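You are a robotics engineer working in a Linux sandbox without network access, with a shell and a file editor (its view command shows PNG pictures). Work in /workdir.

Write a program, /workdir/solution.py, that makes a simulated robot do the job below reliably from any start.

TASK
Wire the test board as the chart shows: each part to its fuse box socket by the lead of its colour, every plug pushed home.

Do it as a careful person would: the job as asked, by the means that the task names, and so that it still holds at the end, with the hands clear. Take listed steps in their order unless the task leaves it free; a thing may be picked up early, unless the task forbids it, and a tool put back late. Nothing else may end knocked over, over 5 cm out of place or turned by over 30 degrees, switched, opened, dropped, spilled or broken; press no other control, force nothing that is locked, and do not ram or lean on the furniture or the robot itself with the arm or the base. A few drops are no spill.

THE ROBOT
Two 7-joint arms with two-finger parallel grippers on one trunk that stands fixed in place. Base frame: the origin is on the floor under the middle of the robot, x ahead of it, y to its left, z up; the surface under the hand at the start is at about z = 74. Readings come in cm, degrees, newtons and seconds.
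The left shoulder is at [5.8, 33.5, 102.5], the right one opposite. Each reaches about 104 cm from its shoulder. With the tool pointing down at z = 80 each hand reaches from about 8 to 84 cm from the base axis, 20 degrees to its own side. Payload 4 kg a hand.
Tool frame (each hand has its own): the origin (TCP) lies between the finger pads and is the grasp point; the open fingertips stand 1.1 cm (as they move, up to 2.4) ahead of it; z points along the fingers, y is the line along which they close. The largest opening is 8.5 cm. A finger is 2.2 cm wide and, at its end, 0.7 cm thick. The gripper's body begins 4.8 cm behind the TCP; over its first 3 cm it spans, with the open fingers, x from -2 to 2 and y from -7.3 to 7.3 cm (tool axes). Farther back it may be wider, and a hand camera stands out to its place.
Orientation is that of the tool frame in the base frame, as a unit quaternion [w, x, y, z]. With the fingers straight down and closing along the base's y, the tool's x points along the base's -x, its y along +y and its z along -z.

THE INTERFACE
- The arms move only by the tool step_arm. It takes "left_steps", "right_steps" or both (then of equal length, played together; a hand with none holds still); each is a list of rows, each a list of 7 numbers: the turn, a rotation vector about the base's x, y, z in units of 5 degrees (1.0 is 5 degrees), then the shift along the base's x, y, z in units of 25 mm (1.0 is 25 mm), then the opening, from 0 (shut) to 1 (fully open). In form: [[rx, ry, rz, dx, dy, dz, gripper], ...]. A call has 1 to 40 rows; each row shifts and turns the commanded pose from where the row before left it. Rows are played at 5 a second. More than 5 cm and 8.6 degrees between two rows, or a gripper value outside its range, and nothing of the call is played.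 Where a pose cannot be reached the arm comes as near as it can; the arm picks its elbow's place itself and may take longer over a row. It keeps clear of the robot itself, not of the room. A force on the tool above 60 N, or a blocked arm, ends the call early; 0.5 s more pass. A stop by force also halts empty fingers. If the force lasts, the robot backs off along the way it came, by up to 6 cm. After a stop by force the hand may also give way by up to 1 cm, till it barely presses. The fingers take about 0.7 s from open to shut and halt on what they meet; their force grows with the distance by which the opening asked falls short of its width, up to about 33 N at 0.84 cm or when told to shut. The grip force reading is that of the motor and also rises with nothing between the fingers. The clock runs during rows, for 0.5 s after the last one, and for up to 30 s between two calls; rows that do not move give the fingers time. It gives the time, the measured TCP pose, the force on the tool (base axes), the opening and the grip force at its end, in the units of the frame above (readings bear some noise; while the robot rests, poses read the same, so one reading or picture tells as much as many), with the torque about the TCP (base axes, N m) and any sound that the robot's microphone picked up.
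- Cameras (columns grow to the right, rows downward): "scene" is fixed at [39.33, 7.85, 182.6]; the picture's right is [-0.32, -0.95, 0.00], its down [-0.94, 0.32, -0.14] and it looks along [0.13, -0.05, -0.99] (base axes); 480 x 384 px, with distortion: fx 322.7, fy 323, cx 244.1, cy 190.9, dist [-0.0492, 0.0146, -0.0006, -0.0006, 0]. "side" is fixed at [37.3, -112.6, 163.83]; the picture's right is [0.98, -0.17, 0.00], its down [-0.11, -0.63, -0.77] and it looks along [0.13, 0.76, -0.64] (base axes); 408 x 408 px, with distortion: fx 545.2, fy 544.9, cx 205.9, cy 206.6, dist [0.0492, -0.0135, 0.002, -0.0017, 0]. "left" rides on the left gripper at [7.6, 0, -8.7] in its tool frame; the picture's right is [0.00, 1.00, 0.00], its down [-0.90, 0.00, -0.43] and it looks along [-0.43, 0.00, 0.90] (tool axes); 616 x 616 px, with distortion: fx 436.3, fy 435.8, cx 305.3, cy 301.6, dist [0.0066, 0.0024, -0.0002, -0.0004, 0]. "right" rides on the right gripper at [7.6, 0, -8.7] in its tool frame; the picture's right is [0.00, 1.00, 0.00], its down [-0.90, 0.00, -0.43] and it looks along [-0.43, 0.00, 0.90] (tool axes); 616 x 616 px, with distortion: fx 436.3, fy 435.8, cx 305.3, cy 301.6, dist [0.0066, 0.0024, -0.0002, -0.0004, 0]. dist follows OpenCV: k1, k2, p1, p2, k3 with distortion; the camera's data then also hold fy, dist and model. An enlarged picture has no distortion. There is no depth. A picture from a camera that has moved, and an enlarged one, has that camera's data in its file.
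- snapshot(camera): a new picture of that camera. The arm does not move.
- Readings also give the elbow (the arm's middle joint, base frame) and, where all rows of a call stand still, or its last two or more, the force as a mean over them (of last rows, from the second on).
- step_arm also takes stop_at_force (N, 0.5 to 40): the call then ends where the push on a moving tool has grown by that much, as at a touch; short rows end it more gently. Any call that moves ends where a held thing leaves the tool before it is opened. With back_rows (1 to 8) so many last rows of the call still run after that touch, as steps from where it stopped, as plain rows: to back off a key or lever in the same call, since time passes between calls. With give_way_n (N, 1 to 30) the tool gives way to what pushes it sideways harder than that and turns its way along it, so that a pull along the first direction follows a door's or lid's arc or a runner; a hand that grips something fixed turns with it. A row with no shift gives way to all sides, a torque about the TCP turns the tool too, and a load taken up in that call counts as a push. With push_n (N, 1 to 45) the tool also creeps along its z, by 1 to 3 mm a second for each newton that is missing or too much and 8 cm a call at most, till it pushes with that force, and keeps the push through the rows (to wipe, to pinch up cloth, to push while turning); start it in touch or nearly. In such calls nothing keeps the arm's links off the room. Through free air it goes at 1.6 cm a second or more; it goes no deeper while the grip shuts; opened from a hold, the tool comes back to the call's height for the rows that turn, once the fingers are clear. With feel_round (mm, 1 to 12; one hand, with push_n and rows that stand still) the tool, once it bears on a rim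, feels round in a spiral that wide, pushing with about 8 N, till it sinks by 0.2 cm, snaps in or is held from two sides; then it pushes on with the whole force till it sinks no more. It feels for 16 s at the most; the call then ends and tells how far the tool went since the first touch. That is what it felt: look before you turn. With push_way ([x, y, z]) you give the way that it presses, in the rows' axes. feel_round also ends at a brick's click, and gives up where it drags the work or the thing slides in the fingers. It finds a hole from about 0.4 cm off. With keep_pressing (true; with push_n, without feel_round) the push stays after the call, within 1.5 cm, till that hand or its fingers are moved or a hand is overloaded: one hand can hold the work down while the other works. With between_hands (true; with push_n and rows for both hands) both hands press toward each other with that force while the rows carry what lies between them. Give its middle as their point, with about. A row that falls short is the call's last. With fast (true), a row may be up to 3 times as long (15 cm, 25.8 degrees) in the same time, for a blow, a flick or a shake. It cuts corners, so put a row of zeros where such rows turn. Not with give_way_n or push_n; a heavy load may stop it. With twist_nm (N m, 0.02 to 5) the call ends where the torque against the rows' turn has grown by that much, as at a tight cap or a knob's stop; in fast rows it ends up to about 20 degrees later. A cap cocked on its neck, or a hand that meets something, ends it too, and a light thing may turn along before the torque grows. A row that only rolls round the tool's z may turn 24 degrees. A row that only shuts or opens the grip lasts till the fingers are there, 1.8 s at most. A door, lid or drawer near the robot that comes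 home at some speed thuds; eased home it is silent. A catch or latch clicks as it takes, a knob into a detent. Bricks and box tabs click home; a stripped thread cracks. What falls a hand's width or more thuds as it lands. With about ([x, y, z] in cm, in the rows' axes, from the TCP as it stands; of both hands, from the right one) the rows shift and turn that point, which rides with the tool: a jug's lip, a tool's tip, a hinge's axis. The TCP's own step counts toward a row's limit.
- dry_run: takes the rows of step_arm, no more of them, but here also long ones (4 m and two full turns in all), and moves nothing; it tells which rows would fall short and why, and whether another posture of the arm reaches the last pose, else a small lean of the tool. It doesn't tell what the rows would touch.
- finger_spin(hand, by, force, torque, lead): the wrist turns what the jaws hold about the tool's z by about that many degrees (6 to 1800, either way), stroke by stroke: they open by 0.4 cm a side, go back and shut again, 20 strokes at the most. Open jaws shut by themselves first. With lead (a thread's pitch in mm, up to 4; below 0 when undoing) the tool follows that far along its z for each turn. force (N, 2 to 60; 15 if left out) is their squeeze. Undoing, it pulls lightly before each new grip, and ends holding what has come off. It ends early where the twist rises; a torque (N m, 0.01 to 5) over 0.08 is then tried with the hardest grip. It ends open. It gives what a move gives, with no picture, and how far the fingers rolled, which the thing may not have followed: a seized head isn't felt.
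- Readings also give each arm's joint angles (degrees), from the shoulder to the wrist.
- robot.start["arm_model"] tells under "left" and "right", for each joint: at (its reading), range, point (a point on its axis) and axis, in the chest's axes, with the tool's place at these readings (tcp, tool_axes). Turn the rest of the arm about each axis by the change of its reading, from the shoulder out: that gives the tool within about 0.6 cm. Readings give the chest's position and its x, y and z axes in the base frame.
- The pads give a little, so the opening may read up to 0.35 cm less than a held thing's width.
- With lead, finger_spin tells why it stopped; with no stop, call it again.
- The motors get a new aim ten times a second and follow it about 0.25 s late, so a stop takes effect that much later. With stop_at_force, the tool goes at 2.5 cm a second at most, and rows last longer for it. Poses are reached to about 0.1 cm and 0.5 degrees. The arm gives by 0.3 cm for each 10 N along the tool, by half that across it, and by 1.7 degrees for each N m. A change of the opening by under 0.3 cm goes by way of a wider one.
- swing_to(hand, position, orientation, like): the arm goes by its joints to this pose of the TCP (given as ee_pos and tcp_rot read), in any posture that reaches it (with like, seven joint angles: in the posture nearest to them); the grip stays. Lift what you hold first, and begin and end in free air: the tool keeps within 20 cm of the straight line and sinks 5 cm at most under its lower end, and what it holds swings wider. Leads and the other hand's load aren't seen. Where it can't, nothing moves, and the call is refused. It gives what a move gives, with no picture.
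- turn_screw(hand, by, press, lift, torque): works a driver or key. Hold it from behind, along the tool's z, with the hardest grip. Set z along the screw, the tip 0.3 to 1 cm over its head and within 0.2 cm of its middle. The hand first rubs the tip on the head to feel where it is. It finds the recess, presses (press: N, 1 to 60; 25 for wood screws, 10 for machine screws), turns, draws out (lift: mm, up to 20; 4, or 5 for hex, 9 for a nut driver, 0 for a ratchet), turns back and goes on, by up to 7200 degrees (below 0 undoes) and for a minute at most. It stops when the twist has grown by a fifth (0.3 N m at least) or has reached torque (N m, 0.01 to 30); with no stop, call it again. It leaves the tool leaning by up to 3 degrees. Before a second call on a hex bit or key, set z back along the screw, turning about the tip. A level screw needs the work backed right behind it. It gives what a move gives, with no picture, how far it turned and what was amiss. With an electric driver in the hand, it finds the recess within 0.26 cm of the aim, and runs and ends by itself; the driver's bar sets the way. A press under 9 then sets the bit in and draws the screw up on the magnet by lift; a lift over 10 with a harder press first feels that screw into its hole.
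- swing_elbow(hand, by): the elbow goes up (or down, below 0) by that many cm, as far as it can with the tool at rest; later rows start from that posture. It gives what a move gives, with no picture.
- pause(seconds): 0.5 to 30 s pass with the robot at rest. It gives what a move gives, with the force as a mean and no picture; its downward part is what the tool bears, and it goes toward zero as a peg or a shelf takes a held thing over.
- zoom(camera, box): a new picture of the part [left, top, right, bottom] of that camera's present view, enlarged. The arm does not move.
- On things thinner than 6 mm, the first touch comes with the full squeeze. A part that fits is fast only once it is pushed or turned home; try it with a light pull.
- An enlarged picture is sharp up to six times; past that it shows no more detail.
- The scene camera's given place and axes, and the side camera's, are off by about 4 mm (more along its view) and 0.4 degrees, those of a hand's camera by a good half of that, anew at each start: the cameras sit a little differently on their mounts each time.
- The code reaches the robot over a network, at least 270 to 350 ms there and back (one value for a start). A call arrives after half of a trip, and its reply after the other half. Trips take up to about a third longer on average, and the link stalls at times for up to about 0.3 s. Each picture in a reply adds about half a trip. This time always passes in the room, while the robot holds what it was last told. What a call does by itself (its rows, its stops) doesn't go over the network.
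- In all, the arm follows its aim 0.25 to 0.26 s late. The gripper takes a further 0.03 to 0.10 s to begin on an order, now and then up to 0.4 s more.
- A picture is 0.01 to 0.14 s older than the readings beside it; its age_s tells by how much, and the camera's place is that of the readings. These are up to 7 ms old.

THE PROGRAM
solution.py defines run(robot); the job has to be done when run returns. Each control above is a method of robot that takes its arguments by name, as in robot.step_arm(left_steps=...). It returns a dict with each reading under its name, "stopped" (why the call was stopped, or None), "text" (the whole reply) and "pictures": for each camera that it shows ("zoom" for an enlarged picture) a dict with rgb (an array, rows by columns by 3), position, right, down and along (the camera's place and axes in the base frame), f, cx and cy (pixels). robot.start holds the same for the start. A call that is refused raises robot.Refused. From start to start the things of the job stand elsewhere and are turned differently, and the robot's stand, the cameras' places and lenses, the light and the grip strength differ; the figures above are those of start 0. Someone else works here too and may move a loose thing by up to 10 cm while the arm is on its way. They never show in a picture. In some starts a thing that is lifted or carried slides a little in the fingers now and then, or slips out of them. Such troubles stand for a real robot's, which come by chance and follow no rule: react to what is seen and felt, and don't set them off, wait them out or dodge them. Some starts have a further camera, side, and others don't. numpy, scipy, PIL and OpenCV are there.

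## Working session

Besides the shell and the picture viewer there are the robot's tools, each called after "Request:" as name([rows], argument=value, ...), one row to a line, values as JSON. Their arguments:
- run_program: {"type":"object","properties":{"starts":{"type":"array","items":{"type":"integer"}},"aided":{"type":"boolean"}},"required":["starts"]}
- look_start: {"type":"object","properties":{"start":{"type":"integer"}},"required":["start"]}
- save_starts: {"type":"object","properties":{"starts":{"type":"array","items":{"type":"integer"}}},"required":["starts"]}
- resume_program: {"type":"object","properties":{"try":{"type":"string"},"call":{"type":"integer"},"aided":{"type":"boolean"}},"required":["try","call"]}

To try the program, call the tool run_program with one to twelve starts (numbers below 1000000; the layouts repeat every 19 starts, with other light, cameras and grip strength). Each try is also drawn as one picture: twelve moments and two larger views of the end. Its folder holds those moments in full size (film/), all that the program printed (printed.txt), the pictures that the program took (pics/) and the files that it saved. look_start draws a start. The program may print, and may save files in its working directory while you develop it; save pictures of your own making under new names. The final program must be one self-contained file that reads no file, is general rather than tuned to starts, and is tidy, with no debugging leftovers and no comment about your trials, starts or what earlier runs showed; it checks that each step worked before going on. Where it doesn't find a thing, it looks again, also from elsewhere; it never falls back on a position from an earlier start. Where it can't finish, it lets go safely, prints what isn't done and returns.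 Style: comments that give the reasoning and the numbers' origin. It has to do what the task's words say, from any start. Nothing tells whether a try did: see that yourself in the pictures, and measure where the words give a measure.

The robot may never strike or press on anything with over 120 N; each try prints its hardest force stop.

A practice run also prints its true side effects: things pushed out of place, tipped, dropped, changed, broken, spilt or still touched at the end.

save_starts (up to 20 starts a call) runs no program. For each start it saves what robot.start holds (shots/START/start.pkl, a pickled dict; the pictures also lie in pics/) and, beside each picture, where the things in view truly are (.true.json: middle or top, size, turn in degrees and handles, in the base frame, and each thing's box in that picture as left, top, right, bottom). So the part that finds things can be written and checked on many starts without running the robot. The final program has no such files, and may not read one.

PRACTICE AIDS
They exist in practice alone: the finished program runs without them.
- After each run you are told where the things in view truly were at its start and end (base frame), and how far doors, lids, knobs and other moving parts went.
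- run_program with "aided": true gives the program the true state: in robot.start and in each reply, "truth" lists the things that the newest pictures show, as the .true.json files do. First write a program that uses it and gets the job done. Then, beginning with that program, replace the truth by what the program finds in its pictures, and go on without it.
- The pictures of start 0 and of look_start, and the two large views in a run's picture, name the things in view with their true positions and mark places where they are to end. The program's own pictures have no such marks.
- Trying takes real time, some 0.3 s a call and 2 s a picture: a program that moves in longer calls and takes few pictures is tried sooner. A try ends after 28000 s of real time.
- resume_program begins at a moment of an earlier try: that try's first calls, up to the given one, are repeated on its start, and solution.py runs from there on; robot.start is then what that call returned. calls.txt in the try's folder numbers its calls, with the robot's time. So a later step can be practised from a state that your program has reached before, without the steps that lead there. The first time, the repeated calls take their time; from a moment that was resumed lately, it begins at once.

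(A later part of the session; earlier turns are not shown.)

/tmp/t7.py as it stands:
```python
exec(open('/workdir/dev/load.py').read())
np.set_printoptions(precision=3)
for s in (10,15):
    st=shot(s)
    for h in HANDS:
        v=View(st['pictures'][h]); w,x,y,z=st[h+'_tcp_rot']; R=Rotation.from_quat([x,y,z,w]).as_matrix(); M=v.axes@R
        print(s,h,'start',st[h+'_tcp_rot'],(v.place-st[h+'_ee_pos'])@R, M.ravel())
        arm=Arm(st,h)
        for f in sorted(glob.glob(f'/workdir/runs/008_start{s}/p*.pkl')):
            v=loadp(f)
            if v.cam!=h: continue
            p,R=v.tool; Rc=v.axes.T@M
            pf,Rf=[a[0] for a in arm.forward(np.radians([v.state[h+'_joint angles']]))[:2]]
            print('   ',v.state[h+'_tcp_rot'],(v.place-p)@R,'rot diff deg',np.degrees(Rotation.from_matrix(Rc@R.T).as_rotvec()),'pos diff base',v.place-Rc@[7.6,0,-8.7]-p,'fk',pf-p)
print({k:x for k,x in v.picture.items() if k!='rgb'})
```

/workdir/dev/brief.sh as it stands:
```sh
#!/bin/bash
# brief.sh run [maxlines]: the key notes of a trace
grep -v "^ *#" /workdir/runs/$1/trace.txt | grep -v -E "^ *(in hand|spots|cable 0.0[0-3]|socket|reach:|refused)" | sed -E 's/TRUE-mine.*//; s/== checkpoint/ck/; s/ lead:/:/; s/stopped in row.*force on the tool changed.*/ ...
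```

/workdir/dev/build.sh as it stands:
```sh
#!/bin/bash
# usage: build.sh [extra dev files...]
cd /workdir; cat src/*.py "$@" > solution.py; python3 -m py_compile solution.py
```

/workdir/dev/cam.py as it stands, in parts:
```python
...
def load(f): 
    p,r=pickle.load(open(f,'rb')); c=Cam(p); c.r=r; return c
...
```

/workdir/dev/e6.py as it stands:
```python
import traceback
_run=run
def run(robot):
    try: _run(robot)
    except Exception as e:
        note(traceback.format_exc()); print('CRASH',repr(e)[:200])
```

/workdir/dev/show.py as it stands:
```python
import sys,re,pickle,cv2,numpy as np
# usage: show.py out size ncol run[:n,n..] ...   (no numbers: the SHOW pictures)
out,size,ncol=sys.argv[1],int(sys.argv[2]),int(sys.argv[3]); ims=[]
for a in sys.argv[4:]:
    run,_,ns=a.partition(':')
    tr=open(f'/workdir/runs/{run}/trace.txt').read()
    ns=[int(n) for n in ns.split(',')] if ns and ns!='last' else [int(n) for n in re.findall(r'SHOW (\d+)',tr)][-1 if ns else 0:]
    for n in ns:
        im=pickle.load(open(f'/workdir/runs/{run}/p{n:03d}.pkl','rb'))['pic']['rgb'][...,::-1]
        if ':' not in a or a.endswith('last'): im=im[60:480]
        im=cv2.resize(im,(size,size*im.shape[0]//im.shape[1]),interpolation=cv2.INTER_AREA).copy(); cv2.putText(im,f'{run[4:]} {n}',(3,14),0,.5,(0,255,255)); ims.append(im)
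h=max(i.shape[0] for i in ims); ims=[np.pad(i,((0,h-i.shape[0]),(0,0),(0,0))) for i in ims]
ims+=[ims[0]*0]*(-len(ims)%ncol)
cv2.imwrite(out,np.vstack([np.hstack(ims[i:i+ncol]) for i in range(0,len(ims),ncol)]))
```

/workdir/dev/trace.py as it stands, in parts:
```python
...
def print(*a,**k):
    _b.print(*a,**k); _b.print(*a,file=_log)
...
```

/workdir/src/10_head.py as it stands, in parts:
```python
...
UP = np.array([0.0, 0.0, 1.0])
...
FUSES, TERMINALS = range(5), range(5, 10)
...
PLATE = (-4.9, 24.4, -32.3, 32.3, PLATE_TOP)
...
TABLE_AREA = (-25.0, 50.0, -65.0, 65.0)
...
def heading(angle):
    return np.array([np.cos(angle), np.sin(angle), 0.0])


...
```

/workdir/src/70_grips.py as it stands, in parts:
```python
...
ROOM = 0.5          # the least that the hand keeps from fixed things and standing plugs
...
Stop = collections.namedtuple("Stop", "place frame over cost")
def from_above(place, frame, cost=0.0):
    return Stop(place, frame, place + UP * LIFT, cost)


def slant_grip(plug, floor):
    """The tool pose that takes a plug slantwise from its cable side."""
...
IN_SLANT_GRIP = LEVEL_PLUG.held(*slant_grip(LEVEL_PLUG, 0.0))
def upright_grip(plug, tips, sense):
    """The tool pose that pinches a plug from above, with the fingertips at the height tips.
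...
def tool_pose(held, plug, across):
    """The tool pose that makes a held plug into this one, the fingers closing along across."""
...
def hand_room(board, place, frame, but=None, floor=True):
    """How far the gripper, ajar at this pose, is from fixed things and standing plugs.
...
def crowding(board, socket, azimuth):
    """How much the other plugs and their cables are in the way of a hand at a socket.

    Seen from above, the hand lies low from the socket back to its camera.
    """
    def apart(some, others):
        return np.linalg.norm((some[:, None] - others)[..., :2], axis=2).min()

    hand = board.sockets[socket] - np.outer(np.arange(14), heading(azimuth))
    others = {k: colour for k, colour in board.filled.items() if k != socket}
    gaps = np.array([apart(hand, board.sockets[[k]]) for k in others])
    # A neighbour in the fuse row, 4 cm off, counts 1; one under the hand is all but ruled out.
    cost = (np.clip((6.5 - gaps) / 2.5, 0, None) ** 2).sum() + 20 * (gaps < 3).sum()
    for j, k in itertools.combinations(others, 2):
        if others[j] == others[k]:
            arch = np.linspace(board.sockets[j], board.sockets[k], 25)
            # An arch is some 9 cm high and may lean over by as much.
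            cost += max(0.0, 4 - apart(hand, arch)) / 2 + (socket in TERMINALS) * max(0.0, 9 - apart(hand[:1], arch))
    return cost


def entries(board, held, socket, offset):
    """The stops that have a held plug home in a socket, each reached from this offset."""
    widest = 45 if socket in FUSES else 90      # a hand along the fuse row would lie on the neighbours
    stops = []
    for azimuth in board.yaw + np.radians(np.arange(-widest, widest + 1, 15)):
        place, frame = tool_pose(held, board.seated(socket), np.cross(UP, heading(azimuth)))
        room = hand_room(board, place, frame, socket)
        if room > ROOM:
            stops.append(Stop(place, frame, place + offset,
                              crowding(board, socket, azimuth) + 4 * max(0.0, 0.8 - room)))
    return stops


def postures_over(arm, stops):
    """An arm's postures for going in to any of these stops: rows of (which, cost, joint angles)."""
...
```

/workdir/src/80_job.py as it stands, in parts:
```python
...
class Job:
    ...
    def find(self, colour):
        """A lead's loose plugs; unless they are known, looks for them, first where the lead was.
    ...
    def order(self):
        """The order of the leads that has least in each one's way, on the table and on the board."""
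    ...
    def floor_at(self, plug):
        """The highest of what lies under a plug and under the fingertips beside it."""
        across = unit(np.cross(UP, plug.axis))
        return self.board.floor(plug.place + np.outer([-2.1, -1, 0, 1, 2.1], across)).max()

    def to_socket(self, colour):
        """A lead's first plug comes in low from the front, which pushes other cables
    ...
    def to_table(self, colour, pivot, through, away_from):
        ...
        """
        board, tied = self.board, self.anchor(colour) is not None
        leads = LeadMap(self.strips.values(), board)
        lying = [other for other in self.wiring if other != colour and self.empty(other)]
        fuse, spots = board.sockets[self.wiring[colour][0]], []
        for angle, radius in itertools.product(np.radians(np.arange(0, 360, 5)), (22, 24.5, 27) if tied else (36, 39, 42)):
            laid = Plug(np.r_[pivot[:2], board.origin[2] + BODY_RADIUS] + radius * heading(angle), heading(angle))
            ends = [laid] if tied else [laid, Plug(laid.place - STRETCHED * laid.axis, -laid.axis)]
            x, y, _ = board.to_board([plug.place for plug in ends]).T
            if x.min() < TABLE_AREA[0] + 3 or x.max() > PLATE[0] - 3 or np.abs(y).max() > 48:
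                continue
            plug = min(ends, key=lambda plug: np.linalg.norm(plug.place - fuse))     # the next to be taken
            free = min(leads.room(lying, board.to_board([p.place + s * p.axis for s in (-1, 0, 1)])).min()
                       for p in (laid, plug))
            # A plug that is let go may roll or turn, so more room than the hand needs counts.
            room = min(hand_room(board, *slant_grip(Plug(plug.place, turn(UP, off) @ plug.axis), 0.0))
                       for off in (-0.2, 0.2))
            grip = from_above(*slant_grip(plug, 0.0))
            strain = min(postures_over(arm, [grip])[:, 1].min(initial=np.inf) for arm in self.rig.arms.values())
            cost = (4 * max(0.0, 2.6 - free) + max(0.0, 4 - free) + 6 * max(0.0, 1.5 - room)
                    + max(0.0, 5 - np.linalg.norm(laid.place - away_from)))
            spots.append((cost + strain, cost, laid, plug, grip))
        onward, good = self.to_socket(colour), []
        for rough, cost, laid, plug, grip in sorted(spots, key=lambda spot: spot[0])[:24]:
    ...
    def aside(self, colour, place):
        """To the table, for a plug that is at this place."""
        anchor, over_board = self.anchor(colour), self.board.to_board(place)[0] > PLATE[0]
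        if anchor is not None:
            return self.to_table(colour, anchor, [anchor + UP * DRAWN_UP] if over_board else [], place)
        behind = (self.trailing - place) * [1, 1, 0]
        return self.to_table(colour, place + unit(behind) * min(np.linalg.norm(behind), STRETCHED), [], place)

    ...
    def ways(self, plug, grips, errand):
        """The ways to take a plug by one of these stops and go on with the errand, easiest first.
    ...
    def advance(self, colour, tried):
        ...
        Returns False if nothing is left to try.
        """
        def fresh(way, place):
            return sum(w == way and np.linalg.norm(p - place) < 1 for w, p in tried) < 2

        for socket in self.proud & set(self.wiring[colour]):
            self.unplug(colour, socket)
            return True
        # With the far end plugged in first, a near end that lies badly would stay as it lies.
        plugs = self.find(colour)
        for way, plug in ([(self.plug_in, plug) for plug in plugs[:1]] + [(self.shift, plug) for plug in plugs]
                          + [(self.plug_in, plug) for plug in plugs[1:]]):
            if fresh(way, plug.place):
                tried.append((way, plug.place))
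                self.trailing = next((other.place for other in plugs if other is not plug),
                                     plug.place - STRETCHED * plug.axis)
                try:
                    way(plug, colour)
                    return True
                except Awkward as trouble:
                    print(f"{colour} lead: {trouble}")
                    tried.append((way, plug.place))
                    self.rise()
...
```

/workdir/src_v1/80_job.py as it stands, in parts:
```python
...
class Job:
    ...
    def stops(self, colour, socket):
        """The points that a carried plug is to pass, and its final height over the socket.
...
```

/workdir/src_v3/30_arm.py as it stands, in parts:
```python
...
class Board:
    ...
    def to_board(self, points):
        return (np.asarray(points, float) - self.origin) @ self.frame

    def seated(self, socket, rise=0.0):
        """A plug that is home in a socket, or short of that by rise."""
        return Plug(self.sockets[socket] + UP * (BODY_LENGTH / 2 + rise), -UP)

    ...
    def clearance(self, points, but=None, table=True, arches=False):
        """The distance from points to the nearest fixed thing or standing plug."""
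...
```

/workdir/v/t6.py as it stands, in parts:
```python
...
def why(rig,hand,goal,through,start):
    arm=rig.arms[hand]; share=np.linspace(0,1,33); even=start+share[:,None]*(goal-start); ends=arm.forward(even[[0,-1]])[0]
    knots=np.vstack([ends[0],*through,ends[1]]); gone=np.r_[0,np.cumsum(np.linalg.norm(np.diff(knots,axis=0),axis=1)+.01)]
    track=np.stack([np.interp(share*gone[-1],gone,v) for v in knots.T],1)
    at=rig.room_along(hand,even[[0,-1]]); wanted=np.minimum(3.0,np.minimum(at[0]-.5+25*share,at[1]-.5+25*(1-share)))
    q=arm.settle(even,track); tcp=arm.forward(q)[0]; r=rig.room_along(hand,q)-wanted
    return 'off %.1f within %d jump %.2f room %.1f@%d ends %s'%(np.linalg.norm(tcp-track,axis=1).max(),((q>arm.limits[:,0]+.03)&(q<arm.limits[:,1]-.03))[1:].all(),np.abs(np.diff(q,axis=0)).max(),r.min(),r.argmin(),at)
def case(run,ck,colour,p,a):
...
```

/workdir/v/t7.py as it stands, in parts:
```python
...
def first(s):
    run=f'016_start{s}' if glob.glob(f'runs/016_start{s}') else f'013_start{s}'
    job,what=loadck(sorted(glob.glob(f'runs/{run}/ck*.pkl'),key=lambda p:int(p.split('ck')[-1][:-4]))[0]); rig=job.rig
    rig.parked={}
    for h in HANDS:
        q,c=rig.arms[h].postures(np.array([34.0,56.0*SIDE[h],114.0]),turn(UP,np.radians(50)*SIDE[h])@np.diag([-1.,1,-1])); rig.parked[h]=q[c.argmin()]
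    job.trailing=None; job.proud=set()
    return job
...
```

```bash
cd /workdir && cat > v/t8.py <<'EOF'
__name__='x'; exec(open('/workdir/v/t7.py').read())
for s,c in ((5,'orange'),(6,'orange'),(11,'orange'),(2,'red'),(2,'yellow'),(3,'red'),(8,'yellow'),(10,'green'),(12,'green'),(15,'green')):
    job=first(s); order=job.order()
    for o in order[:order.index(c)]:
        for k in job.wiring[o]: job.board.filled[k]=o
    fuse=job.board.sockets[job.wiring[c][0]]; plugs=sorted(job.loose[c],key=lambda p:np.linalg.norm(p.place-fuse))
    print(s,c,job.board.origin,[(job.board.to_board(p.place)[:2],p.axis[:2]) for p in plugs])
    for plug in plugs:
        g=from_above(*slant_grip(plug,0.0)); print('    slant starts',[(len(r),r[:,1].min(initial=99).round(1)) for r in (postures_over(a,[g]) for a in job.rig.arms.values())],'room %.1f'%hand_room(job.board,g.place,g.frame))
        job.trailing=next((o.place for o in plugs if o is not plug),plug.place-35*plug.axis)
        e=job.aside(c,plug.place); st=e.stops(IN_SLANT_GRIP)
        tips=max(job.floor_at(plug)+.1,plug.place[2]-.25); grips=[from_above(*upright_grip(plug,tips,k)) for k in (1,-1)]
        rooms=[round(hand_room(job.board,g.place,g.frame),1) for g in grips]; w=next(job.ways(plug,grips,e),None)
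        print('    spots',len(st),[(job.board.to_board(x.place)[:2].round(),round(float(x.cost),1)) for x in sorted(st,key=lambda x:x.cost)[:3]],'upright room',rooms,w and (round(w[0],1),w[1],w[2]))
EOF
python3 v/t8.py 2>&1 | sed 's/np.float64//g; s/array//g'
```

```text
5 orange [51.92 -0.01 73.98] [(([-21.24,   3.69]), ([ 0.03, -1.  ])), (([-22.09,  37.89]), ([-0.03,  1.  ]))]
    slant starts [(0, (99.0)), (0, (99.0))] room 1.6
    spots 8 [(([-15.,  -2.]), 4.7), (([-19.,  -2.]), 5.3), (([-16.,   1.]), 5.4)] upright room [(3.8), (3.8)] ((4.9), 'left', 0)
    slant starts [(22, (1.3)), (30, (2.4))] room 2.0
    spots 8 [(([-12., -29.]), 3.5), (([-15., -30.]), 3.9), (([-15., -33.]), 4.0)] upright room [(3.9), (3.9)] None
6 orange [51.9   0.   74.03] [(([-17.63,   9.7 ]), ([ 0.11, -0.99])), (([-21.57,  43.68]), ([-0.12,  0.99]))]
    slant starts [(0, (99.0)), (0, (99.0))] room 1.6
    spots 8 [(([-9.,  9.]), 5.7), (([-10.,  11.]), 11.2), (([-15.,   7.]), 12.4)] upright room [(3.8), (3.8)] ((5.9), 'left', 0)
    slant starts [(25, (1.4)), (32, (3.9))] room 1.7
    spots 8 [(([-14., -30.]), 3.6), (([-14., -27.]), 3.6), (([-15., -24.]), 4.1)] upright room [(3.8), (3.8)] ((7.8), 'left', 0)
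11 orange [46.91  9.98 74.02] [(([-20.1 ,  -0.98]), ([ 0.02, -1.  ])), (([-21.51,  33.14]), ([-0.04,  1.  ]))]
    slant starts [(0, (99.0)), (0, (99.0))] room 2.1
    spots 6 [(([-11.,  -6.]), 14.4), (([-12.,  -3.]), 17.0), (([-21.,  -7.]), 17.5)] upright room [(3.9), (3.9)] ((15.5), 'left', 0)
    slant starts [(12, (3.7)), (28, (4.0))] room 1.6
    spots 8 [(([-11., -34.]), 4.2), (([-14., -35.]), 5.0), (([-14., -38.]), 8.2)] upright room [(3.8), (3.8)] None
2 red [51.9  -9.96 74.07] [(([-14.87,  -9.66]), ([-0.09,  0.99])), (([-11.74, -43.76]), ([ 0.08, -1.  ]))]
    slant starts [(0, (99.0)), (26, (0.2))] room 1.5
    spots 0 [] upright room [(3.8), (3.8)] None
    slant starts [(24, (7.0)), (26, (1.2))] room 1.7
    spots 8 [(([-11.,  30.]), 5.9), (([-12.,  27.]), 5.9), (([-15.,  28.]), 6.0)] upright room [(3.8), (3.8)] ((9.3), 'right', 0)
2 yellow [51.9  -9.96 74.07] [(([-5.74,  3.57]), ([ 0.04, -0.99])), (([-6.71, 37.71]), ([-0.03,  1.  ]))]
    slant starts [(38, (0.0)), (18, (6.4))] room -1.0
    spots 4 [(([-17.,  -1.]), 5.5), (([-20.,  -0.]), 5.5), (([-19.,   3.]), 5.5)] upright room [(0.5), (0.5)] ((5.9), 'right', 1)
    slant starts [(20, (0.7)), (34, (1.1))] room 1.9
    spots 2 [(([-20.,  41.]), 7.8), (([-19., -34.]), 12.0)] upright room [(3.9), (3.9)] ((11.0), 'left', 1)
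3 red [56.89  4.98 74.05] [(([-6.78, -8.14]), ([0.12, 0.99])), (([-10.46, -42.13]), ([-0.11, -0.99]))]
    slant starts [(0, (99.0)), (40, (0.0))] room 0.8
    spots 8 [(([-14.,  -2.]), 2.9), (([-14.,  -5.]), 2.9), (([-13.,  -8.]), 3.0)] upright room [(0.6), (0.6)] ((3.1), 'left', 1)
    slant starts [(36, (1.9)), (29, (0.0))] room 1.8
    spots 6 [(([-21., -46.]), 3.8), (([-20., -43.]), 5.4), (([-21.,  30.]), 6.1)] upright room [(3.8), (3.8)] ((5.4), 'right', 1)
8 yellow [51.9  -4.98 74.05] [(([-8.09, -4.64]), ([-0.03, -1.  ])), (([-7.2 , 29.55]), ([0.01, 1.  ]))]
    slant starts [(37, (0.0)), (18, (5.5))] room 0.2
    spots 5 [(([-21.,  -8.]), 7.2), (([-17.,  -6.]), 10.9), (([-20.,  -5.]), 15.0)] upright room [(1.3), (1.3)] ((8.5), 'right', 1)
    slant starts [(19, (2.0)), (34, (0.7))] room 1.5
    spots 8 [(([ -8., -45.]), 3.9), (([-12., -45.]), 4.0), (([-11., -42.]), 4.5)] upright room [(3.9), (3.9)] ((10.7), 'right', 0)
10 green [56.9  -9.99 74.07] [(([-6.61,  1.9 ]), ([-0.03,  1.  ])), (([ -5.97, -32.3 ]), ([ 0.01, -1.  ]))]
    slant starts [(0, (99.0)), (37, (0.0))] room -1.1
    spots 1 [(([-20.,   5.]), 13.2)] upright room [(0.5), (0.5)] ((13.5), 'right', 1)
    slant starts [(41, (3.3)), (32, (0.0))] room 1.6
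    spots 6 [(([-20., -36.]), 2.7), (([-17., -37.]), 4.9), (([-19., -33.]), 7.9)] upright room [(3.9), (3.9)] ((3.7), 'right', 0)
12 green [61.91 -4.99 74.06] [(([-5.69, -1.64]), ([0.03, 1.  ])), (([ -5.99, -35.94]), ([-0.04, -1.  ]))]
    slant starts [(0, (99.0)), (36, (0.0))] room -1.2
    spots 1 [(([-20.,   2.]), 8.6)] upright room [(0.5), (0.5)] ((9.0), 'right', 1)
    slant starts [(42, (3.3)), (31, (0.2))] room 1.4
    spots 2 [(([-19., -39.]), 1.9), (([-19.,  36.]), 16.4)] upright room [(3.8), (3.8)] ((2.4), 'right', 1)
15 green [51.9   0.   74.06] [(([-8.81, -2.23]), ([-0.09,  1.  ])), (([ -4.95, -36.27]), ([ 0.13, -0.99]))]
    slant starts [(0, (99.0)), (35, (0.0))] room 0.3
    spots 0 [] upright room [(1.9), (1.9)] None
    slant starts [(36, (1.8)), (25, (0.0))] room 2.1
    spots 8 [(([ -9., -42.]), 2.2), (([-12., -42.]), 2.6), (([-15., -39.]), 3.1)] upright room [(3.9), (3.9)] ((2.5), 'right', 1)
```

```bash
cd /workdir && python3 - <<'EOF'
def sub(path,old,new,count=1):
    s=open(path).read(); assert s.count(old)>=1,(path,old); open(path,'w').write(s.replace(old,new,count))
p='src/70_grips.py'
sub(p,'''    # A neighbour in the fuse row, 4 cm off, counts 1; one under the hand is all but ruled out.
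    cost = (np.clip((6.5 - gaps) / 2.5, 0, None) ** 2).sum() + 20 * (gaps < 3).sum()
''','''    # A neighbour in the fuse row, 4 cm off, counts 1; one under the hand will not do.
    cost = np.where(gaps < 3, np.inf, np.clip((6.5 - gaps) / 2.5, 0, None) ** 2).sum()
''')
sub(p,'''    widest = 45 if socket in FUSES else 90      # a hand along the fuse row would lie on the neighbours
    stops = []
    for azimuth in board.yaw + np.radians(np.arange(-widest, widest + 1, 15)):
        place, frame = tool_pose(held, board.seated(socket), np.cross(UP, heading(azimuth)))
        room = hand_room(board, place, frame, socket)
        if room > ROOM:
            stops.append(Stop(place, frame, place + offset,
                              crowding(board, socket, azimuth) + 4 * max(0.0, 0.8 - room)))
    return stops
''','''    stops = []
    for azimuth in board.yaw + np.radians(np.arange(-90, 91, 15)):
        place, frame = tool_pose(held, board.seated(socket), np.cross(UP, heading(azimuth)))
        room, cost = hand_room(board, place, frame, socket), crowding(board, socket, azimuth)
        if room > ROOM and np.isfinite(cost):
            stops.append(Stop(place, frame, place + offset, cost + 4 * max(0.0, 0.8 - room)))
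    return stops
''')
p='src/80_job.py'
sub(p,'''            x, y, _ = board.to_board([plug.place for plug in ends]).T
            if x.min() < TABLE_AREA[0] + 3 or x.max() > PLATE[0] - 3 or np.abs(y).max() > 48:
                continue
            plug = min(ends, key=lambda plug: np.linalg.norm(plug.place - fuse))     # the next to be taken
''','''            plug = min(ends, key=lambda plug: np.linalg.norm(plug.place - fuse))     # the next to be taken
            x, y, _ = board.to_board([laid.place, plug.place]).T
            if x.min() < TABLE_AREA[0] + 3 or x.max() > PLATE[0] - 3 or np.abs(y).max() > 48:
                continue
''')
sub(p,'''        # With the far end plugged in first, a near end that lies badly would stay as it lies.
        plugs = self.find(colour)
        for way, plug in ([(self.plug_in, plug) for plug in plugs[:1]] + [(self.shift, plug) for plug in plugs]
                          + [(self.plug_in, plug) for plug in plugs[1:]]):
''','''        plugs = self.find(colour)
        options = list(itertools.product((self.plug_in, self.shift), plugs))
        if len(plugs) > 1 and self.board.clearance(plugs[0].place, table=False) < 8:
            options.append(options.pop(1))      # the far end going first could push the near one against the board
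        for way, plug in options:
''')
EOF
cat > v/t9.py <<'EOF'
__name__='x'; exec(open('/workdir/v/t7.py').read())
import sys
for s in map(int,sys.argv[1:]):
    job=first(s); order=job.order(); out=[]
    for c in order:
        fuse=job.board.sockets[job.wiring[c][0]]; r=''
        for plug in sorted(job.loose[c],key=lambda p:np.linalg.norm(p.place-fuse)):
            place,frame=slant_grip(plug,job.floor_at(plug))
            ok=hand_room(job.board,place,frame)>=ROOM and place[2]<=slant_grip(plug,0.0)[0][2]+.15
            w=next(job.ways(plug,[from_above(place,frame)],job.to_socket(c)),None) if ok else None
            r+=('%s%.1f'%(w[1][0],w[0]) if w else 'ARM' if ok else 'ROOM')+','
        out.append(c[0]+':'+r)
        for k in job.wiring[c]: job.board.filled[k]=c
    print(s,job.board.origin[:2].round(),' '.join(out))
EOF
python3 v/t9.py 0 1 2 3 4 5 6 7 & python3 v/t9.py 8 9 10 11 12 13 14 15; wait
```

```text
8 [52. -5.] o:l1.7,l0.6, y:ROOM,r3.9, r:r3.8,r2.4, g:r5.2,r2.5, b:l5.1,l4.0,
9 [52.  0.] o:l3.3,l1.8, g:r2.1,r1.4, y:l3.5,l3.1, b:l5.6,l4.1, r:r5.4,r2.6,
10 [ 57. -10.] o:l1.7,r1.9, g:ROOM,ROOM, y:l2.9,l2.8, b:l4.4,l4.3, r:r5.2,r2.5,
11 [47. 10.] g:r2.7,l2.3, b:l6.2,l7.7, o:ARM,r5.7, y:l9.9,r11.7, r:l12.0,r2.9,
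12 [62. -5.] o:l1.3,l0.6, g:ROOM,r1.6, y:l2.7,l2.5, b:l3.7,r4.7, r:r2.7,r2.2,
13 [52. 10.] o:l4.5,l2.2, y:l2.8,l1.9, r:r2.8,r2.2, g:r3.4,l1.9, b:l6.5,l8.2,
14 [57. -0.] o:l3.2,l0.7, y:l2.6,l1.8, r:r3.0,r2.0, g:r1.7,r1.4, b:l4.0,l3.7,
15 [52.  0.] y:l1.8,l0.6, o:l4.1,l4.3, r:r4.5,r2.0, g:ROOM,r1.7, b:l4.8,l5.1,
0 [62. -5.] o:l1.6,r2.3, g:r1.6,r1.2, y:l2.5,l2.7, b:l3.5,l3.7, r:r2.7,r1.9,
1 [57.  0.] o:l2.2,l2.3, g:r1.7,r1.3, y:l3.0,l2.7, b:l3.7,l3.6, r:r2.7,r1.9,
2 [ 52. -10.] g:r1.9,r1.0, b:l4.2,ROOM, o:l4.0,l1.3, y:ROOM,r5.7, r:r3.1,r3.6,
3 [57.  5.] o:l3.1,l1.2, y:l3.0,l2.1, r:ROOM,r2.0, g:r3.1,r1.5, b:l4.2,l3.9,
4 [62.  0.] o:l1.9,l0.6, y:l2.4,l1.8, r:r2.5,r2.7, g:r1.8,r1.5, b:l3.5,l3.5,
5 [52. -0.] o:ARM,l1.9, g:r2.1,r1.4, y:l3.4,l3.1, b:l5.1,l4.2, r:r5.4,r2.7,
6 [52.  0.] o:ARM,l2.0, g:r2.1,r1.4, y:l3.1,l3.1, b:l5.7,l4.9, r:r6.2,r2.2,
7 [57.  0.] o:l2.2,l0.6, y:l2.6,l1.8, r:r2.9,r2.0, g:r2.1,r1.5, b:l5.4,l3.9,
```

```bash
cd /workdir && dev/build.sh dev/trace.py dev/e6.py
```

```text
(no output)
```

Request:
run_program(starts=[5,10,11,13], aided=true)

```text
start 5: the program ran to its end; ended at 1693 s after 863 calls; force stops 0; side effects: none; picture: runs/017_start5/film.png
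truly, at the start (base frame, cm): blue lead middle [38.4, 25.2, 74.3]; blue bullet plug middle [38.7, 42.4, 74.6], turned 179.0 degrees; blue bullet plug middle [38.3, 8.1, 74.6], turned 0.0 degrees; green lead middle [44.6, -26.8, 74.3]; green bullet plug middle [44.4, -9.7, 74.6], turned 1.0 degrees; green bullet plug middle [44.6, -44.0, 74.6], turned 180.0 degrees; orange lead middle [30.1, 20.8, 74.3]; orange bullet plug middle [29.8, 37.9, 74.6], turned -179.0 degrees; orange bullet plug middle [30.6, 3.6, 74.6], turned 2.0 degrees; yellow lead middle [43.4, 25.8, 74.3]; yellow bullet plug middle [44.8, 42.9, 74.6], turned 175.0 degrees; yellow bullet plug middle [42.0, 8.7, 74.6], turned -4.0 degrees; red lead middle [37.8, -16.7, 74.3]; red bullet plug middle [43.8, -0.6, 74.6], turned -20.0 degrees; red bullet plug middle [31.6, -32.7, 74.6], turned 158.0 degrees
truly, at the end (base frame, cm): blue lead middle [57.6, 14.6, 85.3]; blue bullet plug middle [60.6, 24.9, 78.3], turned -42.0 degrees; blue bullet plug middle [51.9, 4.0, 78.9], turned -176.0 degrees; green lead middle [59.4, 8.6, 79.3]; green bullet plug middle [51.9, 8.0, 78.9], turned 71.0 degrees; green bullet plug middle [60.5, 12.5, 78.3], turned 90.0 degrees; orange lead middle [52.1, -2.1, 83.4]; orange bullet plug middle [60.5, 0.1, 78.3], turned 38.0 degrees; orange bullet plug middle [51.9, -4.0, 78.9], turned -91.0 degrees; yellow lead middle [58.6, -8.0, 80.5]; yellow bullet plug middle [60.6, -12.5, 78.3], turned 35.0 degrees; yellow bullet plug middle [51.9, 0.0, 78.9], turned 174.0 degrees; red lead middle [53.6, -19.2, 81.6]; red bullet plug middle [60.6, -25.1, 78.4], turned 135.0 degrees; red bullet plug middle [51.9, -8.0, 78.9], turned -44.0 degrees
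board at [51.92  0.01 73.99], turned -0.0 degrees; sockets fit to 0.08 px
wiring in the order orange, green, yellow, blue, red
orange lead: no arm has room to take the plug
orange lead: the hand has no room at the plug
orange lead: the fingers have no room at the plug
orange lead: no arm has room to take the plug
green lead: the plug did not snap home
green lead: the plug did not snap home
yellow lead: the hand has no room at the plug
orange lead: the hand has no room at the plug
red lead: the hand has no room at the plug
red lead: the fingers have no room at the plug
red lead: there is no clear way for the plug
red lead: the hand has no room at the plug
red lead: the hand has no room at the plug
all five leads are wired

start 10: the program ran to its end; ended at 1127 s after 571 calls; force stops 0; side effects: none; picture: runs/017_start10/film.png
truly, at the start (base frame, cm): blue lead middle [42.6, 15.7, 74.3]; blue bullet plug middle [43.9, 32.9, 74.6], turned 175.0 degrees; blue bullet plug middle [41.3, -1.4, 74.6], turned -4.0 degrees; green lead middle [50.7, -25.2, 74.3]; green bullet plug middle [50.3, -8.0, 74.6], turned 2.0 degrees; green bullet plug middle [50.9, -42.4, 74.6], turned -180.0 degrees; orange lead middle [37.2, 6.1, 74.3]; orange bullet plug middle [37.9, 23.2, 74.6], turned 177.0 degrees; orange bullet plug middle [36.7, -11.1, 74.6], turned -1.0 degrees; yellow lead middle [49.1, 16.9, 74.3]; yellow bullet plug middle [49.0, 34.1, 74.6], turned -180.0 degrees; yellow bullet plug middle [49.4, -0.3, 74.6], turned 1.0 degrees; red lead middle [35.6, -21.9, 74.3]; red bullet plug middle [35.6, -4.7, 74.6], turned 0.0 degrees; red bullet plug middle [35.4, -39.1, 74.6], turned 179.0 degrees
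truly, at the end (base frame, cm): blue lead middle [63.6, 4.7, 83.7]; blue bullet plug middle [65.6, 15.1, 78.4], turned 110.0 degrees; blue bullet plug middle [56.9, -6.0, 78.9], turned -178.0 degrees; green lead middle [64.9, -1.4, 79.2]; green bullet plug middle [56.9, -2.0, 78.9], turned 14.0 degrees; green bullet plug middle [65.6, 2.5, 78.4], turned 103.0 degrees; orange lead middle [58.6, -13.2, 81.6]; orange bullet plug middle [56.9, -14.0, 78.9], turned -41.0 degrees; orange bullet plug middle [65.5, -10.0, 78.3], turned -168.0 degrees; yellow lead middle [62.2, -18.6, 80.2]; yellow bullet plug middle [65.6, -22.5, 78.4], turned -20.0 degrees; yellow bullet plug middle [56.9, -10.0, 79.0], turned 143.0 degrees; red lead middle [64.0, -24.9, 85.4]; red bullet plug middle [56.9, -18.0, 78.9], turned 81.0 degrees; red bullet plug middle [65.6, -35.0, 78.3], turned 179.0 degrees
board at [56.9  -9.98 74.06], turned -0.0 degrees; sockets fit to 0.12 px
wiring in the order orange, green, yellow, blue, red
orange lead: a cable lies too close to the plug
green lead: the hand has no room at the plug
green lead: the fingers have no room at the plug
yellow lead: the hand has no room at the plug
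yellow lead: the plug did not snap home
all five leads are wired

start 11: the program ran to its end; ended at 1108 s after 540 calls; force stops 0; side effects: none; picture: runs/017_start11/film.png
truly, at the start (base frame, cm): blue lead middle [35.8, 31.7, 74.4]; blue bullet plug middle [42.1, 47.6, 74.6], turned 159.0 degrees; blue bullet plug middle [32.7, 15.3, 74.6], turned 0.0 degrees; green lead middle [37.5, -10.6, 74.3]; green bullet plug middle [38.6, 6.5, 74.6], turned -3.0 degrees; green bullet plug middle [36.3, -27.8, 74.6], turned 175.0 degrees; orange lead middle [26.0, 26.2, 74.3]; orange bullet plug middle [25.4, 43.3, 74.6], turned -178.0 degrees; orange bullet plug middle [26.8, 9.0, 74.6], turned 3.0 degrees; yellow lead middle [36.2, 33.7, 74.3]; yellow bullet plug middle [36.6, 50.7, 74.6], turned 166.0 degrees; yellow bullet plug middle [40.0, 17.1, 74.6], turned 19.0 degrees; red lead middle [29.4, -13.4, 74.3]; red bullet plug middle [30.6, 3.7, 74.6], turned -4.0 degrees; red bullet plug middle [28.0, -30.6, 74.6], turned 175.0 degrees
truly, at the end (base frame, cm): blue lead middle [51.6, 25.6, 82.0]; blue bullet plug middle [55.5, 35.0, 78.3], turned -59.0 degrees; blue bullet plug middle [46.9, 14.1, 78.9], turned -129.0 degrees; green lead middle [52.7, 24.4, 81.5]; green bullet plug middle [46.9, 18.0, 78.9], turned 82.0 degrees; green bullet plug middle [55.5, 22.4, 78.3], turned 124.0 degrees; orange lead middle [55.5, 7.2, 81.2]; orange bullet plug middle [46.9, 6.0, 78.9], turned 84.0 degrees; orange bullet plug middle [55.5, 9.9, 78.3], turned -146.0 degrees; yellow lead middle [53.9, 2.0, 80.9]; yellow bullet plug middle [55.5, -2.5, 78.3], turned 22.0 degrees; yellow bullet plug middle [46.9, 10.0, 78.9], turned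 -173.0 degrees; red lead middle [54.5, -6.6, 82.8]; red bullet plug middle [46.9, 2.0, 78.9], turned -3.0 degrees; red bullet plug middle [55.5, -15.0, 78.3], turned 58.0 degrees
board at [46.91  9.96 74.01], turned -0.1 degrees; sockets fit to 0.16 px
wiring in the order green, blue, orange, yellow, red
green lead: the hand has no room at the plug
blue lead: the hand has no room at the plug
orange lead: no arm has room to take the plug
yellow lead: the hand has no room at the plug
yellow lead: the fingers have no room at the plug
yellow lead: no arm has room to take the plug
yellow lead: no arm has room to take the plug
all five leads are wired

start 13: the program ran to its end; ended at 889 s after 435 calls; force stops 0; side effects: none; picture: runs/017_start13/film.png
truly, at the start (base frame, cm): blue lead middle [38.6, 36.8, 74.3]; blue bullet plug middle [39.0, 54.0, 74.6], turned 178.0 degrees; blue bullet plug middle [38.4, 19.7, 74.6], turned 0.0 degrees; green lead middle [35.0, -4.0, 74.3]; green bullet plug middle [37.6, 12.9, 74.6], turned -8.0 degrees; green bullet plug middle [32.3, -21.0, 74.6], turned 171.0 degrees; orange lead middle [32.8, 26.3, 74.3]; orange bullet plug middle [34.4, 43.4, 74.6], turned 174.0 degrees; orange bullet plug middle [31.3, 9.2, 74.6], turned -4.0 degrees; yellow lead middle [43.8, 28.3, 74.3]; yellow bullet plug middle [45.1, 45.5, 74.6], turned 175.0 degrees; yellow bullet plug middle [42.6, 11.2, 74.6], turned -4.0 degrees; red lead middle [43.6, -18.4, 74.3]; red bullet plug middle [38.8, -1.9, 74.6], turned 17.0 degrees; red bullet plug middle [48.3, -35.0, 74.6], turned -165.0 degrees
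truly, at the end (base frame, cm): blue lead middle [58.7, 24.5, 83.9]; blue bullet plug middle [60.5, 35.0, 78.3], turned 107.0 degrees; blue bullet plug middle [51.9, 14.0, 78.9], turned -179.0 degrees; green lead middle [59.4, 22.9, 80.6]; green bullet plug middle [51.9, 18.0, 78.9], turned 52.0 degrees; green bullet plug middle [60.5, 22.5, 78.3], turned 59.0 degrees; orange lead middle [59.8, 9.9, 80.6]; orange bullet plug middle [60.5, 10.1, 78.3], turned 126.0 degrees; orange bullet plug middle [51.9, 6.0, 78.9], turned -136.0 degrees; yellow lead middle [59.0, 2.8, 80.5]; yellow bullet plug middle [60.5, -2.5, 78.3], turned -102.0 degrees; yellow bullet plug middle [51.9, 10.0, 78.9], turned 96.0 degrees; red lead middle [52.8, -7.9, 84.2]; red bullet plug middle [51.9, 2.0, 78.9], turned 98.0 degrees; red bullet plug middle [60.5, -15.1, 78.3], turned -175.0 degrees
board at [51.88  9.96 74.02], turned 0.0 degrees; sockets fit to 0.11 px
wiring in the order orange, yellow, red, green, blue
green lead: the hand has no room at the plug
all five leads are wired
```

```bash
cd /workdir && cp -r src src_v4 && for s in 5 10 11 13; do echo "=== $s"; dev/brief.sh 017_start$s 40 | sed -E 's/ \| plug \[([-0-9. ]+) [-0-9.]+ *\]/ (\1)/g; s/ a [0-9.]+ //g; s/REFUSED swing_to[^|]*\| /R /g; s/cable ([0-9.]+) SHOW/c\1#/g; s/the fingers have no room at the plug/NOPINCH/g'; done
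```

```text
=== 5
board at [51.92 0.01 73.99], turned -0.0 degrees; sockets fit to 0.08 px | wiring in the order orange, green, yellow, blue, red | 
ck 37 orange | orange: NOARM | left 1.91 | left 2.21 | left 2.7 | left 3.41 | left 3.57 (-22.13 37.9) [-0.02 1. -0. ] h 0.65 | tip [ 0.02 -0.14 0.11] | 
ck 68 orange | orange: NOROOM | orange: NOPINCH | orange: NOARM | 
ck 78 orange | 
ck 80 green | right 1.98 | right 2.01 | right 2.16 | right 2.29 | right 2.63 (-7.49 -9.66) [-0.01 1. 0. ] h 0.65 | tip [-0.03 -0.09 0.75] | green: the plug did not snap home | 
ck 112 green | right 1.98 (-18.87 7.56) [-0.96 0.28 -0.01] h 0.66 | tip [ 0.06 0.29 -0.1 ] | green: the plug did not snap home | R R R 
ck 149 green | right 2.35 (-18.06 15.78) [-0.89 0.45 -0. ] h 0.65 | tip [-0.07 0. -0.09] | 
ck 183 green | left 1.58 ( -7.84 -15.63) [ 0.23 -0.97 0. ] h 0.65 | tip [-0.09 -0.04 -0.16] | 
ck 221 yellow | left 3.19 (-9.87 8.65) [-0.09 -1. 0.01] h 0.66 | tip [-0.11 -0.04 -0.1 ] | 
ck 252 yellow | yellow: NOROOM | left 1.94 (-6.68 27.36) [-0.29 0.96 0. ] h 0.65 | 
ck 276 yellow | left 1.84 (-19.13 11.44) [-0.99 0.17 -0.03] h 0.69 | c0.18# 300 | c0.20# 312 | c0.21# 324 | c0.21# 336 | tip [-0. -0.04 -0.01] | 
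ck 345 blue | left 5.08 (-13.69 8.03) [-0.01 -1. -0. ] h 0.65 | R R c0.23# 368 | tip [-0.04 -0.01 -0.09] | 
ck 389 blue | left 3.75 (-8.31 26.66) [-0.79 0.61 0. ] h 0.65 | tip [ 0.05 -0.08 0.01] | 
ck 429 red | right 5.44 (-7.99 -0.66) [0.36 0.93 0. ] h 0.65 | tip [-0.01 -0.06 -0.11] | 
ck 463 red | right 1.66 (-17.39 -29.44) [-0.53 -0.85 -0. ] h 0.65 | tip [-0.01 -0.06 -0.09] | 
ck 499 end | SHOW 502 | 
ck 529 orange | right 16.46 | SHOW 559 | 
ck 576 orange | orange: NOROOM | right 5.07 (-12.54 19.65) [-0.06 1. 0. ] h 0.65 | R tip [ 0.04 0.07 -0.11] | 
ck 613 orange | right 9.64 (-14.95 -12.05) [-0.01 1. -0. ] h 0.65 | c0.08# 639 | tip [ 0.02 0.03 -0.07] | SHOW 650 | 
ck 666 red | red: NOROOM | red: NOPINCH | right 4.89 | red: there is no clear way for the plug | SHOW 695 | 
ck 711 red | red: NOROOM | right 4.49 (-9.52 -0.64) [-0.99 -0.11 -0. ] h 0.65 | 
ck 736 red | red: NOROOM | left 4.35 (-10. 7.68) [-0.66 0.75 0. ] h 0.65 | 
ck 765 red | left 3.83 (-12.32 -20.07) [-0.4 -0.92 0.01] h 0.66 | tip [-0.06 -0.05 -0.15] | 
ck 798 red | left 2.01 (-17.66 10.85) [-0.97 0.13 -0.2 ] h 0.88 | tip [ 0.03 -0.05 -0.06] | 
ck 832 end | SHOW 836 | all five leads are wired | 
=== 10
board at [56.9 -9.98 74.06], turned -0.0 degrees; sockets fit to 0.12 px | wiring in the order orange, green, yellow, blue, red | 
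ck 33 orange | left 1.45 (-20.18 -1.09) [-0.04 -1. -0. ] h 0.65 | orange: a cable lies too close to the plug | right 1.86 (-19.07 33.13) [0.03 1. 0. ] h 0.65 | tip [-0.06 0.06 -0.07] | 
ck 73 orange | right 1.12 (-20.37 -1.29) [-0.75 0.66 0.02] h 0.68 | 
ck 93 orange | right 0.92 (-18.89 11.51) [-0.58 0.81 -0.08] h 0.75 | tip [-0.06 0.05 -0.07] | 
ck 124 green | green: NOROOM | right 2.11 | green: NOPINCH | right 3.17 ( -5.97 -32.21) [ 0.02 -1. -0. ] h 0.65 | 
ck 159 green | right 2.35 (-7.7 -6.36) [ 0.4 0.92 -0. ] h 0.65 | R R tip [-0.11 -0.02 -0.09] | 
ck 193 green | left 2.04 (-12.29 -16.78) [-0.52 -0.85 -0. ] h 0.65 | tip [-0.09 0.01 -0.1 ] | 
ck 227 yellow | left 2.9 (-7.49 9.75) [ 0.01 -1. 0. ] h 0.65 | R R R R tip [-0.05 0.04 -0.12] | 
ck 261 yellow | yellow: NOROOM | left 1.55 (-6.9 27.31) [-0.28 0.96 0. ] h 0.65 | 
ck 285 yellow | right 1.21 (-20.5 17.5) [-0.83 0.56 0. ] h 0.65 | c0.11# 311 | c0.21# 323 | c0.25# 335 | c0.25# 347 | tip [-0.23 0.21 -0.02] | yellow: the plug did not snap home | 
ck 359 yellow | left 4.52 (-19.03 16.75) [-0.99 -0.13 0. ] h 0.65 | c0.20# 382 | tip [ 0.05 -0.01 -0.11] | 
ck 403 blue | left 4.43 (-15.47 8.44) [-0.16 -0.99 0. ] h 0.65 | R R tip [-0.13 -0.01 -0.13] | 
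ck 436 blue | right 1.5 (-11.12 30.01) [-0.44 0.9 0. ] h 0.65 | tip [-0.03 -0.01 -0.09] | 
ck 472 red | right 4.89 (-21.35 5.3) [ 0.11 0.99 -0. ] h 0.65 | R tip [ 0.02 -0.07 -0.08] | 
ck 503 red | right 3.51 (-13.22 -23.43) [-0.92 -0.4 0. ] h 0.65 | tip [-0.01 -0.12 -0.01] | 
ck 540 end | SHOW 543 | all five leads are wired | 
=== 11
board at [46.91 9.96 74.01], turned -0.1 degrees; sockets fit to 0.16 px | wiring in the order green, blue, orange, yellow, red | 
ck 35 green | right 2.74 (-8.41 -3.5) [ 0.07 1. -0.01] h 0.66 | tip [-0.06 -0.03 -0.05] | 
ck 68 green | green: NOROOM | right 3.16 ( -7.26 -15.63) [-0.28 -0.92 -0.28] h 0.97 | 
ck 90 green | left 1.41 (-20.44 -9.35) [-0.82 -0.57 -0.05] h 0.71 | tip [-0.1 -0.03 -0.11] | 
ck 122 blue | left 6.28 (-14.14 5.25) [-0.01 -1. -0. ] h 0.65 | tip [-0.09 -0.08 -0.09] | 
ck 154 blue | blue: NOROOM | left 3.72 (-5.76 31.61) [-0.17 0.99 0. ] h 0.65 | 
ck 179 blue | right 22.12 (-21.04 -8.46) [-0.15 -0.98 -0.1 ] h 0.77 | R R R tip [-0.1 -0.06 -0.09] | 
ck 221 orange | orange: NOARM | right 5.45 (-21.69 33.31) [-0.04 1. 0. ] h 0.65 | R tip [-0.16 0.05 0.02] | 
ck 254 orange | left 3.08 (-18.61 -2.84) [-0.49 -0.87 0. ] h 0.66 | tip [-0.07 -0.14 -0.01] | 
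ck 289 yellow | left 9.85 | yellow: NOROOM | yellow: NOPINCH | left 9.82 (-10.31 40.7) [0.24 0.97 0. ] h 0.65 | 
ck 316 yellow | left 8.82 | left 9.1 | left 9.31 | left 9.75 | left 10.45 | left 11.98 | yellow: NOARM | left 10.72 (-8.74 15.16) [ 0.32 -0.95 0. ] h 0.66 | 
ck 341 yellow | left 10.09 | left 10.37 | left 14.6 | left 15.65 (-10.3 6.23) [ 0.21 -0.98 -0. ] h 0.65 | tip [-0.07 0.04 -0.08] | 
ck 378 yellow | yellow: NOARM | left 4.97 (-11.88 25.57) [-0.49 0.87 -0. ] h 0.65 | 
ck 404 yellow | left 0.97 (-21.67 -3.8) [-0.89 -0.45 0. ] h 0.66 | tip [-0.05 0.02 -0.06] | 
ck 440 red | left 12.01 (-16.28 -6.36) [0.07 1. 0. ] h 0.65 | tip [-0.1 0.03 0.01] | 
ck 476 red | left 1.37 (-15.18 -31.2) [-0.62 -0.79 -0. ] h 0.65 | tip [-0.1 0.07 -0.11] | 
ck 513 end | SHOW 517 | all five leads are wired | 
=== 13
board at [51.88 9.96 74.02], turned 0.0 degrees; sockets fit to 0.11 px | wiring in the order orange, yellow, red, green, blue | 
ck 37 orange | left 4.49 | left 4.68 | left 5.14 | left 5.79 | left 6.4 (-20.54 -0.77) [-0.09 -1. -0. ] h 0.65 | tip [-0.01 -0.07 -0.17] | 
ck 66 orange | left 1.0 | left 1.29 | left 1.99 | left 3.22 | right 3.8 (-14.67 20.62) [-0.52 0.84 -0.16] h 0.84 | tip [-0. -0.02 0.03] | 
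ck 103 yellow | left 3.12 | left 3.15 | left 3.23 | left 3.35 | left 3.37 (-9.24 1.27) [-0.08 -1. 0. ] h 0.65 | R tip [ 0.04 0.13 -0.06] | 
ck 137 yellow | left 1.3 (-9.61 22.44) [0.13 0.99 0. ] h 0.65 | tip [-0.05 0.06 -0.05] | 
ck 172 red | right 2.8 | right 2.83 | right 2.99 | right 3.18 (-13.02 -12.) [-0.28 0.96 0. ] h 0.65 | R tip [ 0.06 -0.06 0.06] | 
ck 205 red | left 2.03 ( -8.4 -31.2) [ 0.28 -0.96 -0. ] h 0.65 | tip [-0.02 0.01 -0.1 ] | 
ck 245 green | right 3.37 | right 3.57 | right 3.69 (-14.36 2.9) [ 0.15 0.99 -0. ] h 0.65 | tip [-0.02 0.01 -0. ] | 
ck 280 green | green: NOROOM | right 1.31 (-12.53 -14.43) [-0.66 -0.75 0.01] h 0.66 | 
ck 306 green | left 1.21 (-17.18 -12.7) [-0.74 -0.67 0.03] h 0.68 | tip [-0.06 0.06 -0.13] | 
ck 339 blue | left 6.51 (-13.61 9.66) [-0.03 -1. 0.01] h 0.66 | R tip [-0.01 -0. -0.14] | 
ck 371 blue | left 1.29 | left 1.53 | left 1.96 (-10.68 30.05) [-0.44 0.9 0. ] h 0.65 | tip [-0.03 -0.07 -0.07] | 
ck 410 end | SHOW 414 | all five leads are wired | 
```

```bash
cd /workdir && sed -n '/checkpoint 80/,/checkpoint 149/p' runs/017_start5/trace.txt | grep -A7 -B4 "cable 0" | cut -c1-190; ls runs/017_start5 | grep -E "^p(07|10|13)" | tr '\n' ' '
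```

```text
    in hand 0.05 0.66 TRUE-mine [-0.04  0.03 -0.01] tilt 1 mine 0
       #99 t=214.7 step_  R [42.06, 6.74, 82.01] J [0, 60, -68, 121, 114, 41, 102] w 1.29 F [0.5, 1.6, -0.2]   
       #100 t=219.1 step_  R [51.11, 6.6, 82.01] J [-3, 61, -63, 107, 100, 32, 125] w 1.29 F [0.4, 0.1, -0.4]   
       #101 t=219.1 zoom right    
    cable 0.00 
       #102 t=237.4 step_  R [51.07, 6.49, 81.4] J [-2, 60, -60, 107, 100, 28, 126] w 1.29 F [-0.65, -0.29, 7.51]   
    tip [-0.03 -0.09  0.75]
       #103 t=239.2 step_  R [50.77, 6.65, 87.15] J [-5, 55, -65, 105, 82, 31, 141] w 1.29 F [0.0, -1.5, -0.6]   
green lead: the plug did not snap home
       #104 t=240.3 step_  R [50.4, 6.64, 86.63] J [-4, 55, -64, 106, 84, 30, 140] w 1.29 F [-0.3, -0.2, -0.3]   
    spots [(2.5, array([-17.72,   5.71])), (4.0, array([-18.75,   8.53])), (4.1, array([-16.28,  12.46]))]
       #105 t=247.4 swing  R [39.64, 4.9, 84.99] J [-17, 66, -70, 111, 44, 23, 90] w 1.29 F [-0.1, 0.1, 0.5] dJ 1   
--
    in hand 0.05 0.69 TRUE-mine [-0.01  0.01 -0.  ] tilt 1 mine 0
       #134 t=297.3 step_  R [42.01, 6.6, 82.13] J [-2, 65, -74, 121, 114, 48, 106] w 1.26 F [-0.3, 0.3, 1.3]   
       #135 t=301.8 step_  R [51.11, 6.46, 82.11] J [-6, 67, -70, 107, 102, 39, 128] w 1.26 F [-0.7, 0.1, 0.1]   
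       #136 t=301.8 zoom right    
    cable 0.00 
       #137 t=320.3 step_  R [51.12, 6.8, 80.66] J [-4, 66, -67, 108, 106, 38, 121] w 1.26 F [-0.02, -0.76, 7.31]   
    tip [ 0.06  0.29 -0.1 ]
       #138 t=322.7 step_  R [51.17, 6.82, 80.63] J [-4, 66, -67, 108, 108, 38, 119] w 1.26 F [-8.82, -2.84, 18.19]   
       #139 t=324.6 step_  R [51.52, 6.09, 86.54] J [-6, 60, -71, 106, 92, 38, 130] w 1.26 F [0.7, 0.2, 0.3]   
green lead: the plug did not snap home
       #140 t=325.7 step_  R [52.01, 5.77, 85.86] J [-6, 60, -70, 106, 93, 38, 130] w 1.26 F [0.0, 0.5, -1.2]   
    spots [(2.3, array([-18.06,  15.85])), (4.1, array([-19.08,  18.67])), (7.0, array([-12.  ,  17.48]))]
p070.pkl p101.pkl p133.pkl p136.pkl 
```

```bash
cd /workdir && python3 dev/show.py v/a.png 380 4 017_start5:70,101,136,502 017_start10:311,347,382,543 && python3 - <<'EOF'
import pickle
for n in (101,136):
    d=pickle.load(open(f'/workdir/runs/017_start5/p{n}.pkl','rb')); t=d['truth']; t=t['things'] if isinstance(t,dict) else t
    print([ (x['name'],x['centre'],x.get('tilt')) for x in t if 'plug' in x['name']])
EOF
```

```text
[('blue bullet plug', [38.7, 42.4, 74.6], 90), ('blue bullet plug', [38.3, 8.1, 74.6], 90), ('green bullet plug', [51.9, 8.0, 80.3], 1), ('green bullet plug', [46.1, -17.9, 74.8], 81), ('orange bullet plug', [51.8, -3.9, 79.0], 3), ('orange bullet plug', [52.2, 6.8, 78.2], 90), ('yellow bullet plug', [44.8, 42.9, 74.6], 90), ('yellow bullet plug', [42.0, 8.7, 74.6], 90), ('red bullet plug', [43.8, -0.6, 74.6], 90), ('red bullet plug', [31.6, -32.7, 74.6], 90)]
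[('blue bullet plug', [38.7, 42.4, 74.6], 90), ('blue bullet plug', [38.3, 8.1, 74.6], 90), ('green bullet plug', [51.9, 8.0, 80.3], 1), ('green bullet plug', [45.4, -17.8, 74.7], 90), ('orange bullet plug', [51.8, -4.0, 79.0], 2), ('orange bullet plug', [52.5, 6.2, 78.3], 90), ('yellow bullet plug', [44.8, 42.9, 74.6], 90), ('yellow bullet plug', [42.0, 8.7, 74.6], 90), ('red bullet plug', [43.8, -0.6, 74.7], 90), ('red bullet plug', [31.6, -32.7, 74.6], 90)]
```

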